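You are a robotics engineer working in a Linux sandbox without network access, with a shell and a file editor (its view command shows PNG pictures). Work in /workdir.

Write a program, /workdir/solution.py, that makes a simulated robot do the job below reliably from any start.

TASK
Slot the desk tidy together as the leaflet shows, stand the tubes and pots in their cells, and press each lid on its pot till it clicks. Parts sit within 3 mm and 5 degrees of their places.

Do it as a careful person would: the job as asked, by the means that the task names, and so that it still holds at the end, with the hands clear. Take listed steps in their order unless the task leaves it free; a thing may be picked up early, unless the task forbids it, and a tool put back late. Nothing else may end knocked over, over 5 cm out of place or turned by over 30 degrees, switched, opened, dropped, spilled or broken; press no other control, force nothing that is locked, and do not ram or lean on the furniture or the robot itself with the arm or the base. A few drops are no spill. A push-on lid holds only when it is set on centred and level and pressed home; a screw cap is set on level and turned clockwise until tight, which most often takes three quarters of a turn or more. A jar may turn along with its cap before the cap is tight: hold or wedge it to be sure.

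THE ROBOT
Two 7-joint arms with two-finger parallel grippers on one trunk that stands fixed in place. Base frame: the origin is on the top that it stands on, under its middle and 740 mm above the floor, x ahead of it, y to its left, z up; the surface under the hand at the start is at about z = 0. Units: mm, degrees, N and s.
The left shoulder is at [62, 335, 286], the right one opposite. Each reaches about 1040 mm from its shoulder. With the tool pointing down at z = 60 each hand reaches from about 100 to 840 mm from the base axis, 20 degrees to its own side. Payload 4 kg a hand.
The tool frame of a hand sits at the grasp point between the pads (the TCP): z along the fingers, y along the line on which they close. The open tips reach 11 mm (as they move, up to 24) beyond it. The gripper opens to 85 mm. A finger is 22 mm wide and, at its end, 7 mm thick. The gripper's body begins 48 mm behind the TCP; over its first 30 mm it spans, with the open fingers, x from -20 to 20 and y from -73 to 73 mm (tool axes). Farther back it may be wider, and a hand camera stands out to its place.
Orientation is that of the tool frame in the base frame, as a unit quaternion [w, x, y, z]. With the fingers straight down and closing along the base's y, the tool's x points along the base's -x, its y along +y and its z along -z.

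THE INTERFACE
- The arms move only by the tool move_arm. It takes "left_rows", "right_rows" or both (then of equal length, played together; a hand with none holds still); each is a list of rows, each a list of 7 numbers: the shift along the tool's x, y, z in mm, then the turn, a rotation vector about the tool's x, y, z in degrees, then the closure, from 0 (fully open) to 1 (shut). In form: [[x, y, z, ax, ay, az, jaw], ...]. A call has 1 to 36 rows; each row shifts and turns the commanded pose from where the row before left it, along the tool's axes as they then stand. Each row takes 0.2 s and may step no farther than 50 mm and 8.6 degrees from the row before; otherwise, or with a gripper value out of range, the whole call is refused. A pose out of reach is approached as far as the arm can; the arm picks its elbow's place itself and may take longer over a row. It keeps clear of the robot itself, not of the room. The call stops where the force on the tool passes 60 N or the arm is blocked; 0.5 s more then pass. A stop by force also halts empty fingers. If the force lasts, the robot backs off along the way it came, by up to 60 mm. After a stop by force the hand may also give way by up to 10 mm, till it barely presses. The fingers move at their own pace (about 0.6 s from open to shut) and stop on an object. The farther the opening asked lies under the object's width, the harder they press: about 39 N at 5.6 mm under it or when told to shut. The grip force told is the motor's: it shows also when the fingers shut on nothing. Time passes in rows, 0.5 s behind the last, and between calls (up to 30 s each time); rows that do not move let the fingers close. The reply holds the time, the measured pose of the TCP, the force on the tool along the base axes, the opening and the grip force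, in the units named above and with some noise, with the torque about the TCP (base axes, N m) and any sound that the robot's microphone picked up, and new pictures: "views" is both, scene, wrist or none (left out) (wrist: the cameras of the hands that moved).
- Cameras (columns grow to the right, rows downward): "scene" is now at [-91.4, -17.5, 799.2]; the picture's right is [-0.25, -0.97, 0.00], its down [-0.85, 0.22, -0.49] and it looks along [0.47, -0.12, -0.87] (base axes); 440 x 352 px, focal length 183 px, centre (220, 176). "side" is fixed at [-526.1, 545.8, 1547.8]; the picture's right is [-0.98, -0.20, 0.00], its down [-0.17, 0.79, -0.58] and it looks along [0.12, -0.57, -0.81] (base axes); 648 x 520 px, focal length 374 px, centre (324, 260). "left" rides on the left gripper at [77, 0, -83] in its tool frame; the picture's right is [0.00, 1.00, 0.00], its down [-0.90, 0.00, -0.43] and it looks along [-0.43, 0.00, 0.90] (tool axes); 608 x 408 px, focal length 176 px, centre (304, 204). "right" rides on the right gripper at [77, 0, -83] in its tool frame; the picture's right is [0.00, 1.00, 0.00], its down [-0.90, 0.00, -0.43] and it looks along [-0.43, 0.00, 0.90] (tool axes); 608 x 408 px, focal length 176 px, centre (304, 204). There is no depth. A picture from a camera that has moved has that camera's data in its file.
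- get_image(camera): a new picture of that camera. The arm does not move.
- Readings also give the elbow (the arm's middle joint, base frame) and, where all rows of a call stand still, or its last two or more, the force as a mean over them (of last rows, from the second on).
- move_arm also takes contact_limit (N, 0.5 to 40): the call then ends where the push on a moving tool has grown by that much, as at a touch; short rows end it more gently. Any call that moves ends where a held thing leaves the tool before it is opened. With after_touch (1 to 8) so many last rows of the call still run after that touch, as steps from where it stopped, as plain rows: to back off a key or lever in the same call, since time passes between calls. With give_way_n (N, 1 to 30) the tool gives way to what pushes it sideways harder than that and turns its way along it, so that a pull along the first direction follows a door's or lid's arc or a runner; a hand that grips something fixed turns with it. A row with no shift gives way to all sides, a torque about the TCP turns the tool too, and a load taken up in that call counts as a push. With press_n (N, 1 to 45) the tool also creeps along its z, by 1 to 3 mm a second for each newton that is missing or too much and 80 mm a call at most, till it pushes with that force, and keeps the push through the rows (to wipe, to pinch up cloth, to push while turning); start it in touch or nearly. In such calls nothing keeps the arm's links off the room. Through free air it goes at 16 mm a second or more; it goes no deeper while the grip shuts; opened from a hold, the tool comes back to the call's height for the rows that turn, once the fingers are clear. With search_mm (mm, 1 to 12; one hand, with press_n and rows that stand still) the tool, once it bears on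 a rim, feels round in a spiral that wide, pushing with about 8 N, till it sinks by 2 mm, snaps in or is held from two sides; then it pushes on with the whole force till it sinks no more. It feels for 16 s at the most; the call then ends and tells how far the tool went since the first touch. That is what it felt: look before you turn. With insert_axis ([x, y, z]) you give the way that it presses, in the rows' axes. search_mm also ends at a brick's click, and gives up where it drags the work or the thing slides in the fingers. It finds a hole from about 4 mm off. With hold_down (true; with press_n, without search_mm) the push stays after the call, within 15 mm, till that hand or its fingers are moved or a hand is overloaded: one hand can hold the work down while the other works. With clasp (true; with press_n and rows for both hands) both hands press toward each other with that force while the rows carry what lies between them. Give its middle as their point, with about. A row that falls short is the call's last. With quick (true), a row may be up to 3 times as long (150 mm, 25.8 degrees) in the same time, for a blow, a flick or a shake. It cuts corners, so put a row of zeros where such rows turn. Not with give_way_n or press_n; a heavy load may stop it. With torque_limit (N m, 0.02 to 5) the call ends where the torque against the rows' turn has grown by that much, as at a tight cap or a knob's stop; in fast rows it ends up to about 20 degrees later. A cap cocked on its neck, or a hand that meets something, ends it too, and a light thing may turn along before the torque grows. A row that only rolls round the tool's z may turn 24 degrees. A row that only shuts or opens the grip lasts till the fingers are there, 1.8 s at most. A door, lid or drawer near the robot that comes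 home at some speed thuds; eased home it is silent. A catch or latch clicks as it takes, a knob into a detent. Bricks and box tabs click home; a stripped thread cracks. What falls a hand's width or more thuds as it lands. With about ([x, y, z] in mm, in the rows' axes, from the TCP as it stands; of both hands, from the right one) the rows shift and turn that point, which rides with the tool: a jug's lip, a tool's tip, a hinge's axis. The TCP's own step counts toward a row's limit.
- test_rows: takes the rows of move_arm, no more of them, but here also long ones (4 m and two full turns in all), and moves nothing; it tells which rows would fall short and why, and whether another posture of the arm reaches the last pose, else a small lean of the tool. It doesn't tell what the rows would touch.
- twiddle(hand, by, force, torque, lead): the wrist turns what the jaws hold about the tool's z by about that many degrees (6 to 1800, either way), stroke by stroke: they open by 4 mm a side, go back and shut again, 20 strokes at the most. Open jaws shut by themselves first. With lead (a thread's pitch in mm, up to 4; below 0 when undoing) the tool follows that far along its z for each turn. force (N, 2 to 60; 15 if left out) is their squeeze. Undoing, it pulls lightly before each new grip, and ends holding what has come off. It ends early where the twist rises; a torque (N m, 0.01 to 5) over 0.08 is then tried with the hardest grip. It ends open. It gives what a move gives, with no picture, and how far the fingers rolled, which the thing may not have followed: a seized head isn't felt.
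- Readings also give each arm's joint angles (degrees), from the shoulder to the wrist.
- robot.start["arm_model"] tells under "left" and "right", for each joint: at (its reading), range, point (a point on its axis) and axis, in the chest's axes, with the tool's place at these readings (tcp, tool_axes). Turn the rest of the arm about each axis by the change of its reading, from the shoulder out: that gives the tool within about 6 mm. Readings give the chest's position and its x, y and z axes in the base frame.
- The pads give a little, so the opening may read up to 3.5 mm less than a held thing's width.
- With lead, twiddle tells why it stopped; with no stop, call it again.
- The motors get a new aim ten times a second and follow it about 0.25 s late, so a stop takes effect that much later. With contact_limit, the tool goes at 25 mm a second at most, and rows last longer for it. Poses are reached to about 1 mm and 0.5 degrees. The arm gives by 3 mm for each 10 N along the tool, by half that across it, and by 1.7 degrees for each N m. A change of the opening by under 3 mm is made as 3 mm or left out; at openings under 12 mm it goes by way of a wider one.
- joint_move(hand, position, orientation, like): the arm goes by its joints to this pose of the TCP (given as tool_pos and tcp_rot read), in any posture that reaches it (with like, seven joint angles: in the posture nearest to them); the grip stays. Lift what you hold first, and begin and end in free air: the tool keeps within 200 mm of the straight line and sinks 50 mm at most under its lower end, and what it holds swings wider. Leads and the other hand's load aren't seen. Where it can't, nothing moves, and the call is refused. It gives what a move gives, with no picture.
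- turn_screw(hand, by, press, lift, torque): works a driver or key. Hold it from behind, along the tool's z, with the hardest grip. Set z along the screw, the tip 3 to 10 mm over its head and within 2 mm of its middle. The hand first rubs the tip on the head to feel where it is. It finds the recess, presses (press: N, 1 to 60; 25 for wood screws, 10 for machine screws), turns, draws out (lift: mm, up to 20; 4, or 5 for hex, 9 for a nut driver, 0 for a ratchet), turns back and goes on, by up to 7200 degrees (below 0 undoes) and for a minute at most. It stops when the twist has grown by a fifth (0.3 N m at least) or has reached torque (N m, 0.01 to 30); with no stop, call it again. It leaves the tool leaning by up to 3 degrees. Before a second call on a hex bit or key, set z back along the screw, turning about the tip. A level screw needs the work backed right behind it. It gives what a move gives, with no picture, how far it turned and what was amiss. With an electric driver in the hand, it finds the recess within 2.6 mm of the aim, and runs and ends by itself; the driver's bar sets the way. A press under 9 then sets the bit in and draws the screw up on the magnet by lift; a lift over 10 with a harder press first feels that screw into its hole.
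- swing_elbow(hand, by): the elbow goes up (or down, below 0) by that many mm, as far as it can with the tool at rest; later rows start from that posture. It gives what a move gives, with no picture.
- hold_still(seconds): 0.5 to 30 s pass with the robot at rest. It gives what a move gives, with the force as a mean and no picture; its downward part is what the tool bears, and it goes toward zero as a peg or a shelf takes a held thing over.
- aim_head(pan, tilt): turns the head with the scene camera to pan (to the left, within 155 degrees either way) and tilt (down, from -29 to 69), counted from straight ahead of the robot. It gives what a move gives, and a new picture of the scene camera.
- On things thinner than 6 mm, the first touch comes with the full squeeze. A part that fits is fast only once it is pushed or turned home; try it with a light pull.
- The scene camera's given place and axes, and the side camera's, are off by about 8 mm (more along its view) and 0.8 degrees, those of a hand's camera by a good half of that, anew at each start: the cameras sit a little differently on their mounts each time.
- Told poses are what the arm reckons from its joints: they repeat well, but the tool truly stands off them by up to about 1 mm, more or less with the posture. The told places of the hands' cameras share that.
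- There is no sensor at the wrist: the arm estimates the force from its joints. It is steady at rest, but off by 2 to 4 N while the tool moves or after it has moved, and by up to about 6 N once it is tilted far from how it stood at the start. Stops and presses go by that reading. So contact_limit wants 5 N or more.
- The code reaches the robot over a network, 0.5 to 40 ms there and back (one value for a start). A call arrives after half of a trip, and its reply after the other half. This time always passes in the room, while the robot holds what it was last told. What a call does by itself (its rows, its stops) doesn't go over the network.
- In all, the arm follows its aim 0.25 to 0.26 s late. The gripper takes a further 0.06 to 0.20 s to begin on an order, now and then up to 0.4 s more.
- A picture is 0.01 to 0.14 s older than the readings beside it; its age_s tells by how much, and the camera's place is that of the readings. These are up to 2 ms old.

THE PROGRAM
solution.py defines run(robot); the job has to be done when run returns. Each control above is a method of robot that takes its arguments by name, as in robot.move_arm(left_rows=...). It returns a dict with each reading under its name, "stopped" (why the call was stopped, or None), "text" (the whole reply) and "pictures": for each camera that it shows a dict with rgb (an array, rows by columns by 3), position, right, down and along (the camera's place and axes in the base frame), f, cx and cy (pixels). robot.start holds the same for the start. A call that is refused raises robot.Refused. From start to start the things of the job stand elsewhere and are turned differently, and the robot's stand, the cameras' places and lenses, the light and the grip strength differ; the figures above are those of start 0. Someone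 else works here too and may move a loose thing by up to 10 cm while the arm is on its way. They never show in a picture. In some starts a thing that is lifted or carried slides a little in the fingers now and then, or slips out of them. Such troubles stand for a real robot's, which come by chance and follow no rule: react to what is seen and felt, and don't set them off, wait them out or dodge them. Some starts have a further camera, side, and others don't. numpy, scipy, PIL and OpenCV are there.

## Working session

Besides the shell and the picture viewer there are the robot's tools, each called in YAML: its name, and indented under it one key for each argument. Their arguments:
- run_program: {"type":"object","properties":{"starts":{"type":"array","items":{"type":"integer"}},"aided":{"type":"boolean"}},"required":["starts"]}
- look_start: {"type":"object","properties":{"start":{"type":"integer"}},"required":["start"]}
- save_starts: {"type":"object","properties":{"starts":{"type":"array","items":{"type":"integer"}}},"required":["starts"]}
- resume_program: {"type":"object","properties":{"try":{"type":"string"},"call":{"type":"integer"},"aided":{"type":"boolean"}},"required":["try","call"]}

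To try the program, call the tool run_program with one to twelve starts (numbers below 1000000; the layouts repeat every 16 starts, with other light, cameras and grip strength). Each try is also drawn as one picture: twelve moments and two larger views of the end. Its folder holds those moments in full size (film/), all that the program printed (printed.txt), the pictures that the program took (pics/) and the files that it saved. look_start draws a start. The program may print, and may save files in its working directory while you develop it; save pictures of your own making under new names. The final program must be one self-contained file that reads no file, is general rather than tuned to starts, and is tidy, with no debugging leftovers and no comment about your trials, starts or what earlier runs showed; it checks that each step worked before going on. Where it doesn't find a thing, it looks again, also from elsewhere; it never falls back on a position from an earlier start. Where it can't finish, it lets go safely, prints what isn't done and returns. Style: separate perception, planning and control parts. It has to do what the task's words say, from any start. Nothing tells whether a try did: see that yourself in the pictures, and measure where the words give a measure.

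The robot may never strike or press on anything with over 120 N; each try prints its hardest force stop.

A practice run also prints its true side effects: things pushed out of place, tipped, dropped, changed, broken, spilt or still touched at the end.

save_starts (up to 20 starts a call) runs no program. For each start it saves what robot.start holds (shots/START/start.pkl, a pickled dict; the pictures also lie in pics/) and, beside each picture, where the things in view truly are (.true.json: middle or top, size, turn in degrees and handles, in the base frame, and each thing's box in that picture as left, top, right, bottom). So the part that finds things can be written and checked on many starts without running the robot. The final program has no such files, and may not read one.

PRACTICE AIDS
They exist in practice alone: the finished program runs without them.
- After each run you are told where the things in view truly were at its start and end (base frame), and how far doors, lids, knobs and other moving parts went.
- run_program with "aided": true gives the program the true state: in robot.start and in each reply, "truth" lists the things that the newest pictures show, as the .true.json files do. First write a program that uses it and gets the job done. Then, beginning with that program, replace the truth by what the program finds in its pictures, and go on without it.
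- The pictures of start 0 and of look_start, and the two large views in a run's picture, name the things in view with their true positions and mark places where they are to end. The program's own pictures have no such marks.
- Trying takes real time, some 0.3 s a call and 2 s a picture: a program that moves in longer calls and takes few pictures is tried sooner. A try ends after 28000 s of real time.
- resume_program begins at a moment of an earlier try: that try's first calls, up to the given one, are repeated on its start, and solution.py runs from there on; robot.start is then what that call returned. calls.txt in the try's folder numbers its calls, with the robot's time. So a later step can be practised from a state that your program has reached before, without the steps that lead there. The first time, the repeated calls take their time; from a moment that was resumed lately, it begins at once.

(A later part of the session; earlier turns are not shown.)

```bash
cd /workdir/runs; for s in 115 120; do echo == $s; grep -v 'swing\|  track\|calibrated\|found' 031_start$s/log.txt | cut -c1-190 | head -150; done
```

```text
== 115
105 v18 rack [355.1 211.9   0. ] -89.8 s0.88 n427 fl154 other s0.63 n312 fl53
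118 v21 rack [469.7   0.1   0. ] 0.2 s0.92 n524 fl199 other s0.74 n403 fl110
118 v21 PART sloping panel 1 left 14 [ 0.   0.  46.3] 0 0.0 0.0
133 v22   confirm s0.80 n133 fl47 own s0.82 n14 fl14 err[-0.5 -0.8  0.5] tilt0
138 v23   confirm s0.74 n207 fl84 own s0.82 n28 fl28 err[-0.3  0.   0.5] tilt0
139 v23   grip [355.7 262.9  51.7] F[-0.3 -0.8  2.2] op4.0 
141 v24 EVENT drop sloping panel 1 3 [356.3 262.9 207.3]
141 v24   DROPPED [356.3 262.9 207.3] F[-1.9 -1.5  0.5] op12.1 
168 v29   searched sloping panel 1 0.83 [356.6 263.4  22.2] 106 err[-0.1 -0.5 -0.4] tilt105
168 v29 PINCH sloping panel 1 None
168 v29 PART sloping panel 2 left 13 [ 0.   0.  46.3] 0 0.0 0.0
184 v30   confirm s0.71 n92 fl38 own s0.76 n13 fl13 err[-0.4 -0.1  0.5] tilt0
189 v31   confirm s0.75 n161 fl65 own s0.85 n29 fl29 err[-0.3  0.1  0.5] tilt0
190 v31   grip [355.4 228.4  51.8] F[-0.9 -1.   0.8] op4.0 
192 v32 EVENT drop sloping panel 2 2 [355.  229.7 208. ]
192 v32   DROPPED [355.  229.7 208. ] F[ 1.4 -1.2 -1.8] op12.1 
221 v37   searched sloping panel 2 0.39 [357.1 229.3   6. ] 1 err[-0.1 -0.1  0.5] tilt0
221 v37 PART sloping panel 2 left 13 [ 0.   0.  46.3] 0 0.0 0.0
235 v38   confirm s0.67 n88 fl36 own s0.71 n12 fl12 err[-0.4  1.8  0.5] tilt0
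240 v39   confirm s0.71 n155 fl65 own s0.79 n27 fl27 err[-0.1  2.1  0.5] tilt0
242 v39   grip [354.8 228.3  52.1] F[-1.5 -1.1  0.6] op4.0 
260 v43   seated [ 0.   2.1 -0.1] 0.1 [256.7 -49.7  53. ] F[-0.8  1.9  8.4] op4.0  held err[0.7 1.9 0.6] tilt0
268 v44   inspect sloping panel 2 s0.76 n13 fl13 [-4.  0.] TRUE[1.  1.5 0.5] tilt0
268 v44 PART sloping panel 3 left 14 [ 0.   0.  46.3] 0 0.0 0.0
271 v45   confirm s0.79 n88 fl26 own s0.82 n14 fl14 err[-0.6 -0.1  0.5] tilt0
279 v46   confirm s0.81 n154 fl48 own s0.85 n29 fl29 err[-0.4  0.2  0.5] tilt0
280 v46   grip [355.2 195.2  52.7] F[-0.9 -1.9  1.2] op4.0 
282 v47 EVENT drop sloping panel 3 10 [270.   60.8 207.2]
282 v47   DROPPED [270.   60.8 207.2] F[-0.9 -2.4  0.2] op12.1 
307 v52   searched sloping panel 3 0.85 [324.6  94.9   4.3] 75 err[-0.1  0.5  0.3] tilt74
307 v52 PINCH sloping panel 3 left 84 [302.3  79.9  21.6] lean4 w57.5 to45
307 v52 DRAG right pull 60 [303.   79.6  37.8] [25.  0.  0.]
340 v52   dragged [327.8  80.   34.4] F[-1.4 -0.1  2.3] op0.0 
368 v57   searched sloping panel 3 0.87 [326.3  94.5   4.9] 76 err[-0.2  0.1  0.5] tilt76
368 v57 PINCH sloping panel 3 left 101 [303.7  79.6  22.2] lean4 w57.7 to45
368 v57 DRAG right pull 62 [304.4  79.3  37.9] [ 39.  -22.5   0. ]
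390 v57   dragged [342.1  59.2  34.3] F[-2.1  2.8  3.2] op0.0 
418 v62   neighbour sloping panel 4 s0.73 n38 fl38 [-4.3 -0.   0.3] 5 err[ 1.  -0.2  0.4] tilt0
418 v62   neighbour orange pot lid s0.70 n195 fl0 [-0.6 -2.   0. ] 0 err[-0.8 -0.6  0. ] tilt0
418 v62   searched sloping panel 3 0.89 [327.3  94.1   5.3] 77 err[-0.2 -0.6  0.9] tilt77
418 v62 PINCH sloping panel 3 left 80 [329.6  32.6  21.9] lean4 w70.5 to45
447 v62   pinching [329.9  33.1  27.4] F[-0.2  0.3  4.6] op82.5 TOUCH off [0.3 0.5 5.5]
447 v62   missed [329.9  33.1  27.4] F[-0.2  0.3  4.6] op82.5 TOUCH
473 v67   searched sloping panel 3 0.83 [326.9  94.1   4.9] 77 err[-0.5 -0.4  0.7] tilt77
473 v67 PINCH sloping panel 3 left 103 [304.1  79.4  22.2] lean4 w57.8 to45
473 v67 PART sloping panel 4 left 7 [ 0.   0.  46.3] 0 0.0 0.0
487 v68   confirm s0.78 n122 fl17 own s0.82 n14 fl14 err[-0.5 -0.1  0.5] tilt0
495 v69   confirm s0.76 n198 fl32 own s0.79 n27 fl27 err[-0.2  0.1  0.5] tilt0
496 v69   grip [355.2 160.7  52.1] F[-3.  -1.3  2.2] op4.0 
498 v70 EVENT drop sloping panel 4 4 [355.9 160.4 208. ]
498 v70   DROPPED [355.9 160.4 208. ] F[-0.4 -0.8  0.8] op12.1 
526 v75   searched sloping panel 4 0.52 [356.7 164.3   5.7] 2 err[1.4 0.6 0.8] tilt6
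526 v75 PART sloping panel 4 left 7 [ 0.   0.  46.3] 0 0.0 0.0
540 v75   astride [355.5 166.3  76.5] F[-0.4 -1.2  0.1] op14.3  [356.  165.8  77.4]
542 v75   righted [356.6 163.4  51.6] F[ 0.3 -1.4  1.3] op14.3  [356.3 164.3  52. ]
543 v75   grip [356.5 161.7  51.8] F[-0.7 -6.   0.9] op4.4 
572 v79   checked s0.77 n161 fl15 err[ 0.3 -0.3  0.9] tilt1 guess err[-0.4  0.1  1.1] tilt1 moved [-0.9  0.2  0.2] [-0.2  0.3  0.1]
587 v82   seated [ 0.1  1.9 -0.8] 0.2 [144.5 -50.8  52.4] F[-1.4 -0.1  6. ] op4.0  held err[ 0.5 -1.   1.3] tilt0
597 v83   inspect sloping panel 4 s0.82 n14 fl14 [-0.1  0. ] TRUE[0.  0.5 0.5] tilt0
627 v88   searched sloping panel 1 0.83 [356.7 263.3  21.9] 106 err[-0.1 -0.6 -0.4] tilt105
627 v88 PINCH sloping panel 1 None
627 v88 DRAG left push 124 [443.6 300.9  32.7] [-124.9   -3.6    0. ]
651 v88   dragged [377.  299.3  35.6] F[-0.3 -1.6 -0.1] op0.0 TOUCH
675 v93   searched sloping panel 1 0.82 [291.8 273.2  18.5] 107 err[-0.  0.  0.] tilt107
675 v93 PINCH sloping panel 1 None
675 v93 DRAG left pull 62 [298.8 299.7  36.7] [50.  86.6  0. ]
703 v93   dragged [347.8 385.1  23.8] F[-4.5 -5.7  7. ] op0.0 
730 v98   searched sloping panel 1 0.76 [292.5 274.   18.7] 107 err[-0.  -0.2 -0.8] tilt107
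763 v103   searched sloping panel 1 0.86 [292.1 273.1  18.3] 106 err[-0.4 -0.1 -0. ] tilt107
763 v103 PINCH sloping panel 1 None
763 v103 DRAG left pull 70 [299.  299.8  36.9] [  0. 100.   0.]
788 v103   dragged [299.2 400.2  24. ] F[ 0.3 -5.9  6.9] op0.0 
815 v108   searched sloping panel 1 0.81 [292.5 273.9  18.7] 107 err[-0.2 -0.3 -0.7] tilt107
849 v113   searched sloping panel 1 0.84 [292.2 273.4  18.1] 106 err[-0.1 -0.1 -0.3] tilt107
849 v113 PINCH sloping panel 1 None
849 v113 DRAG left pull 70 [299.1 300.   36.6] [  0. 100.   0.]
873 v113   dragged [298.5 400.1  23.9] F[-3.2 -9.   6.7] op0.0 
898 v118   searched sloping panel 1 0.81 [293.2 274.6  18.8] 107 err[-0.1 -0.5 -0.5] tilt107
931 v123   searched sloping panel 1 0.85 [293.  273.9  18.3] 106 err[-0.2 -0.5 -0. ] tilt107
931 v123 PINCH sloping panel 1 None
931 v123 DRAG left pull 70 [299.5 300.6  36.8] [  0. 100.   0.]
956 v123   dragged [299.8 401.1  24. ] F[ 1.9 -5.7  4. ] op0.0 
983 v128   searched sloping panel 1 0.78 [293.6 274.9  18.7] 107 err[-0.1 -0.4 -0.9] tilt107
1015 v133   searched sloping panel 1 0.86 [293.4 273.9  17.8] 105 err[-0.2 -0.4 -0.3] tilt107
1015 v133 PINCH sloping panel 1 None
1051 v138   searched sloping panel 1 0.86 [293.5 274.2  18.5] 106 err[-0.4 -0.4 -0.3] tilt107
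1051 v138 PINCH sloping panel 1 None
1087 v143   searched sloping panel 1 0.85 [293.4 274.   18.1] 106 err[-0.2 -0.4 -0.3] tilt107
1087 v143 PINCH sloping panel 1 None
1123 v148   searched sloping panel 1 0.87 [293.4 274.5  18.8] 107 err[-0.4 -0.3 -0.5] tilt107
1123 v148 TROUBLE Traceback (most recent call last):
  File "solution.py", line 2654, in run
    job.do()
    ~~~~~~^^
  File "solution.py", line 2628, in do
    self.do_step(step)
    ~~~~~~~~~~~~^^^^^^
  File "solution.py", line 2606, in do_step
    self.fit(part)
    ~~~~~~~~^^^^^^
  File "solution.py", line 2588, in fit
    self.install(part)
    ~~~~~~~~~~~~^^^^^^
  File "solution.py", line 2564, in install
    plan = self.take(part)
  File "solution.py", line 2424, in take
    raise Baffled(f"the {part.name} could not be taken")
<run_path>.Baffled: the sloping panel 1 could not be taken

1138 v148 END
== 120
106 v18 rack [355.1 211.1   0. ] -90.0 s0.93 n445 fl174 other s0.60 n293 fl29
119 v21 rack [469.1  -1.4   0. ] 0.1 s0.91 n519 fl211 other s0.69 n372 fl104
119 v21 PART sloping panel 1 left 15 [ 0.   0.  46.3] 0 0.0 0.0
131 v22   confirm s0.87 n144 fl53 own s0.82 n14 fl14 err[-1.4  0.2  0.5] tilt0
137 v23   confirm s0.90 n247 fl93 own s0.91 n31 fl31 err[-1.1  0.4  0.5] tilt0
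138 v23   grip [354.9 261.7  52. ] F[ 1.2 -0.6  1.1] op4.0 
140 v24 EVENT drop sloping panel 1 25 [241.6 -57.2 207.3]
140 v24   DROPPED [241.6 -57.2 207.3] F[1.5 0.6 0.6] op12.0 
172 v29   searched sloping panel 1 0.94 [241.5 -67.8  18.6] 104 err[ 0.1 -0.5 -1. ] tilt104
172 v29 PINCH sloping panel 1 left 5 [297.6 -65.2  26.7] lean1 w45.0 to45
192 v29   pinching [297.6 -65.9  33.8] F[ 1.5 -1.2  1.7] op56.4 TOUCH off [-0.  -0.7  7.1]
192 v29   missed [297.6 -65.9  33.8] F[ 1.5 -1.2  1.7] op56.4 TOUCH
224 v34   searched sloping panel 1 0.91 [241.4 -68.1  17.9] 104 err[ 0.5 -0.6 -1.4] tilt104
224 v34 PINCH sloping panel 1 left 11 [267.4 -83.8  23.5] lean1 w53.5 to45
242 v34   pinching [267.2 -84.8  32. ] F[ 2.5 -1.   4. ] op64.4 TOUCH off [-0.2 -1.   8.5]
242 v34   missed [267.2 -84.8  32. ] F[ 2.5 -1.   4. ] op64.4 TOUCH
272 v39   searched sloping panel 1 0.90 [241.2 -67.3  17.6] 103 err[ 0.4 -0.6 -0.7] tilt104
272 v39 PINCH sloping panel 1 left 12 [282.3 -74.1  25.5] lean1 w49.4 to45
292 v39   pinching [282.1 -75.1  33. ] F[-0.2 -0.1  1.8] op60.4 TOUCH off [-0.2 -1.   7.5]
292 v39   missed [282.1 -75.1  33. ] F[-0.2 -0.1  1.8] op60.4 TOUCH
320 v44   searched sloping panel 1 0.88 [241.2 -67.7  17.6] 103 err[ 0.5 -0.8 -1. ] tilt104
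320 v44 PINCH sloping panel 1 right 18 [ 206.9 -120.    16.5] lean1 w70.4 to45
356 v44   pinching [ 206.5 -119.2   27.1] F[-1.   2.9  3.1] op82.4 TOUCH off [-0.4  0.8 10.6]
356 v44   missed [ 206.5 -119.2   27.1] F[-1.   2.9  3.1] op82.4 TOUCH
395 v49   searched sloping panel 1 0.89 [241.6 -67.6  18.4] 104 err[ 0.2 -0.4 -1. ] tilt104
395 v49 PINCH sloping panel 1 left 19 [252.5 -92.5  22. ] lean1 w57.6 to45
416 v49   pinching [251.9 -93.1  29.1] F[ 1.6 -1.4  3.3] op69.2 TOUCH off [-0.6 -0.6  7.1]
416 v49   missed [251.9 -93.1  29.1] F[ 1.6 -1.4  3.3] op69.2 TOUCH
447 v54   searched sloping panel 1 0.88 [241.3 -67.7  18.1] 104 err[ 0.4 -0.6 -1. ] tilt104
447 v54 PINCH sloping panel 1 right 27 [ 222.1 -110.9   18.1] lean1 w66.1 to45
482 v54   pinching [ 221.3 -110.9   26.2] F[-1.3  0.8  3.3] op77.6 TOUCH off [-0.8 -0.   8.1]
482 v54   missed [ 221.3 -110.9   26.2] F[-1.3  0.8  3.3] op77.6 TOUCH
502 v59   searched sloping panel 1 0.94 [242.4 -67.1  18.7] 104 err[-0.2  0.6 -0.8] tilt104
502 v59 PINCH sloping panel 1 right 34 [ 238.3 -101.2   20.6] lean1 w61.9 to45
519 v59   pinching [ 238.2 -100.6   28.1] F[-2.8  1.   5.2] op73.6 TOUCH off [-0.1  0.6  7.5]
519 v59   missed [ 238.2 -100.6   28.1] F[-2.8  1.   5.2] op73.6 TOUCH
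541 v64   searched sloping panel 1 0.94 [242.5 -67.1  19.1] 104 err[-0.4  0.6 -0.7] tilt104
541 v64 PINCH sloping panel 1 left 79 [298.6 -64.6  27.2] lean1 w45.0 to45
541 v64 DRAG left pull 54 [253.7 -92.4  38.5] [100.   0.   0.]
578 v64   dragged [354.1 -93.2  23.1] F[-1.7 -0.4  7.2] op0.0 
602 v69   searched sloping panel 1 0.90 [244.8 -69.9  17. ] 103 err[ 0.3 -1.  -0.5] tilt104
641 v74   searched sloping panel 1 0.93 [244.8 -69.6  17.1] 103 err[-0.1 -1.  -0.2] tilt104
641 v74 PART sloping panel 2 left 14 [ 0.   0.  46.3] 0 0.0 0.0
658 v75   confirm s0.85 n100 fl45 own s0.94 n16 fl16 err[-1.3  0.3  0.5] tilt0
663 v76   confirm s0.84 n169 fl70 own s0.94 n32 fl32 err[-0.9  0.6  0.5] tilt0
664 v76   grip [354.8 228.   52. ] F[-0.3 -0.4  1.9] op4.0 
666 v77 EVENT drop sloping panel 2 1 [354.7 225.4 172.4]
666 v77   DROPPED [354.7 225.4 172.4] F[ 0.7 -1.2  1.2] op12.0 
694 v82   searched sloping panel 2 0.42 [354.  229.4  15.8] 7 err[ 0.3  0.4 -9.1] tilt5
694 v82 PART sloping panel 2 left 10 [ 0.   0.  46.3] 0 0.0 0.0
712 v82   astride [352.9 223.3  87.4] F[-0.6 -0.2 -0.4] op14.4  [352.9 223.4  87.2]
714 v82   righted [353.4 228.7  62.3] F[ 1.4 -1.4  1.4] op14.4  [353.3 229.4  62.1]
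716 v82   grip [353.4 228.8  62.3] F[ 1.4 -1.5  1.4] op4.0 
744 v86   checked s0.80 n168 fl7 err[ 1.2 -0.2  1.7] tilt1 guess err[-0.6  0.  -9.2] tilt1 moved [ -2.   -0.2 -10.9] [-0.6  0.5  0.2]
762 v89   seated [-0.3  2.4 -0.9] 0.4 [212.8  -9.   63.5] F[0.9 1.1 8.4] op4.0  held err[ 0.3 -2.   1.4] tilt0
774 v90   inspect sloping panel 2 s0.82 n14 fl14 [-0.1  0. ] TRUE[-0.2 -0.2  0.5] tilt0
774 v90 PART sloping panel 3 left 15 [ 0.   0.  46.3] 0 0.0 0.0
778 v91   confirm s0.86 n94 fl33 own s0.88 n15 fl15 err[-1.3  0.1  0.5] tilt0
789 v92   confirm s0.83 n155 fl57 own s0.85 n29 fl29 err[-1.2  0.8  0.5] tilt0
790 v92   grip [354.7 193.6  52.7] F[ 0.2 -1.4  0.7] op4.0 
792 v93 EVENT drop sloping panel 3 1 [354.7 193.4 173.5]
792 v93   DROPPED [354.7 193.4 173.5] F[0.6 1.7 1.8] op12.0 
818 v98   searched sloping panel 3 0.63 [353.3 194.5   6. ] 1 err[-1.2 -0.3  0.5] tilt0
818 v98 PART sloping panel 3 left 14 [ 0.   0.  46.3] 0 0.0 0.0
831 v99   confirm s0.82 n89 fl31 own s0.82 n14 fl14 err[-1.4 -1.5  0.5] tilt0
836 v100   confirm s0.80 n148 fl49 own s0.88 n30 fl30 err[-1.2 -1.3  0.5] tilt0
837 v100   grip [354.4 194.1  52.1] F[ 1.3 -2.2  2.9] op4.0 
858 v104   seated [-0.6  1.8 -0.1] 0.1 [186.8  40.2  53. ] F[-0.6  0.   9.5] op4.0  held err[ 0.6 -2.9  0.6] tilt0
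869 v105   inspect sloping panel 3 s0.82 n14 fl14 [ 4.3 -0. ] TRUE[-0.3 -0.7  0.5] tilt0
869 v105 PART sloping panel 4 right 12 [ 0.   0.  46.3] 0 0.0 0.0
882 v106   confirm s0.81 n117 fl13 own s0.88 n15 fl15 err[-0.5 -0.6  0.5] tilt0
887 v107   confirm s0.81 n192 fl25 own s0.80 n24 fl24 err[-0.2 -0.9  0.5] tilt0
888 v107   grip [355.4 160.5  52.5] F[-1.9  4.6  0.9] op4.0 
890 v108 EVENT drop sloping panel 4 3 [356.  160.6 208.4]
890 v108   DROPPED [356.  160.6 208.4] F[-2.2  2.8  0.8] op12.0 
916 v113   searched sloping panel 4 0.42 [356.2 161.1   6.6] 5 err[-0.3 -0.3  0. ] tilt5
916 v113 PART sloping panel 4 right 7 [ 0.   0.  46.3] 0 0.0 0.0
930 v114   confirm s0.74 n104 fl4 own s1.00 n17 fl17 err[-0.2  0.6  0.6] tilt5
936 v115   confirm s0.74 n180 fl7 own s0.97 n29 fl29 err[-0.2 -0.2  0.6] tilt5
937 v115   grip [355.2 160.2  52.4] F[-1.9  1.1  0.2] op4.0 
958 v119   seated [-0.4  2.4 -0.1] 0.1 [161.3  90.6  53.3] F[-1.7  2.6  9.6] op4.0  held err[0.1 1.2 0.6] tilt0
970 v120   inspect sloping panel 4 s0.88 n15 fl15 [-0.1  0. ] TRUE[0.1 0.6 0.5] tilt0
990 v125   searched sloping panel 1 0.93 [245.7 -70.2  17.8] 104 err[ 0.   0.7 -0.4] tilt104
990 v125 PINCH sloping panel 1 left 6 [301.9 -69.7  25.4] lean0 w45.0 to45
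1020 v125   pinching [302.5 -69.7  33.9] F[ 1.2 -1.1  1.4] op55.6 TOUCH off [0.6 0.  8.5]
1020 v125   missed [302.5 -69.7  33.9] F[ 1.2 -1.1  1.4] op55.6 TOUCH
1049 v130   searched sloping panel 1 0.91 [244.5 -70.9  16.6] 103 err[ 0.4 -0.6 -0.8] tilt104
1049 v130 PINCH sloping panel 1 left 10 [285.4 -79.1  24.1] lean0 w49.3 to45
1067 v130   pinching [285.9 -79.   32.9] F[1.6 0.3 3.1] op60.4 TOUCH off [0.5 0.1 8.8]
1067 v130   missed [285.9 -79.   32.9] F[1.6 0.3 3.1] op60.4 TOUCH
1095 v135   searched sloping panel 1 0.91 [244.6 -71.4  17.2] 104 err[ 0.6 -0.6 -1.2] tilt104
1095 v135 PINCH sloping panel 1 left 15 [270.1 -88.   22. ] lean0 w53.4 to45
1111 v135   pinching [270.3 -88.8  31.8] F[-1.  -0.2  3.5] op64.4 TOUCH off [ 0.2 -0.8  9.8]
1111 v135   missed [270.3 -88.8  31.8] F[-1.  -0.2  3.5] op64.4 TOUCH
1142 v140   searched sloping panel 1 0.90 [244.6 -70.7  16.6] 103 err[ 0.5 -0.4 -0.7] tilt104
1142 v140 PINCH sloping panel 1 right 19 [ 208.4 -121.7   16.1] lean0 w70.4 to45
1177 v140   pinching [ 207.5 -122.2   26.9] F[-1.7  1.1  1.8] op82.4 TOUCH off [-0.9 -0.5 10.8]
1177 v140   missed [ 207.5 -122.2   26.9] F[-1.7  1.1  1.8] op82.4 TOUCH
1216 v145   searched sloping panel 1 0.90 [244.7 -70.6  16.9] 103 err[ 0.1 -0.4 -0.6] tilt104
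1216 v145 PINCH sloping panel 1 left 19 [254.8 -96.   21.6] lean0 w57.8 to45
1236 v145   pinching [255.6 -96.3  30.4] F[ 1.5 -2.3  2.8] op69.2 TOUCH off [ 0.8 -0.3  8.8]
1236 v145   missed [255.6 -96.3  30.4] F[ 1.5 -2.3  2.8] op69.2 TOUCH
1267 v150   searched sloping panel 1 0.88 [244.6 -70.9  16.8] 103 err[ 0.4 -0.6 -0.9] tilt104
1267 v150 PINCH sloping panel 1 right 26 [ 223.8 -113.4   17.6] lean0 w66.2 to45
1300 v150   pinching [ 223.1 -112.9   26.1] F[-1.5  0.1  4.3] op77.6 TOUCH off [-0.7  0.5  8.5]
1300 v150   missed [ 223.1 -112.9   26.1] F[-1.5  0.1  4.3] op77.6 TOUCH
1323 v155   searched sloping panel 1 0.94 [245.5 -70.2  17.7] 104 err[-0.2  0.5 -0.3] tilt104
1323 v155 PINCH sloping panel 1 right 32 [ 240.1 -104.    20. ] lean0 w61.9 to45
1343 v155   pinching [ 240.4 -103.1   28.1] F[-2.1  2.4  3.5] op73.2 TOUCH off [0.3 0.9 8.1]
1343 v155   missed [ 240.4 -103.1   28.1] F[-2.1  2.4  3.5] op73.2 TOUCH
1366 v160   searched sloping panel 1 0.93 [245.6 -70.4  17.9] 104 err[-0.3  0.5 -0.5] tilt104
1366 v160 PINCH sloping panel 1 None
1366 v160 DRAG left pull 54 [255.9 -96.1  37.4] [-86.6 -50.    0. ]
1405 v160   dragged [ 169.  -146.4   28.2] F[-0.3 -0.3  3. ] op0.0 
1430 v165   searched sloping panel 1 0.94 [251.3 -73.   15.5] 104 err[ 0.2 -0.6 -0.5] tilt105
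1469 v170   searched sloping panel 1 0.88 [251.2 -72.8  14.6] 102 err[ 0.1 -0.6 -0.4] tilt105
1469 v170 TROUBLE Traceback (most recent call last):
  File "solution.py", line 2654, in run
    job.do()
    ~~~~~~^^
  File "solution.py", line 2628, in do
    self.do_step(step)
    ~~~~~~~~~~~~^^^^^^
  File "solution.py", line 2606, in do_step
    self.fit(part)
    ~~~~~~~~^^^^^^
  File "solution.py", line 2588, in fit
    self.install(part)
    ~~~~~~~~~~~~^^^^^^
  File "solution.py", line 2564, in install
    plan = self.take(part)
  File "solution.py", line 2424, in take
    raise Baffled(f"the {part.name} could not be taken")
<run_path>.Baffled: the sloping panel 1 could not be taken

1487 v170 END
```

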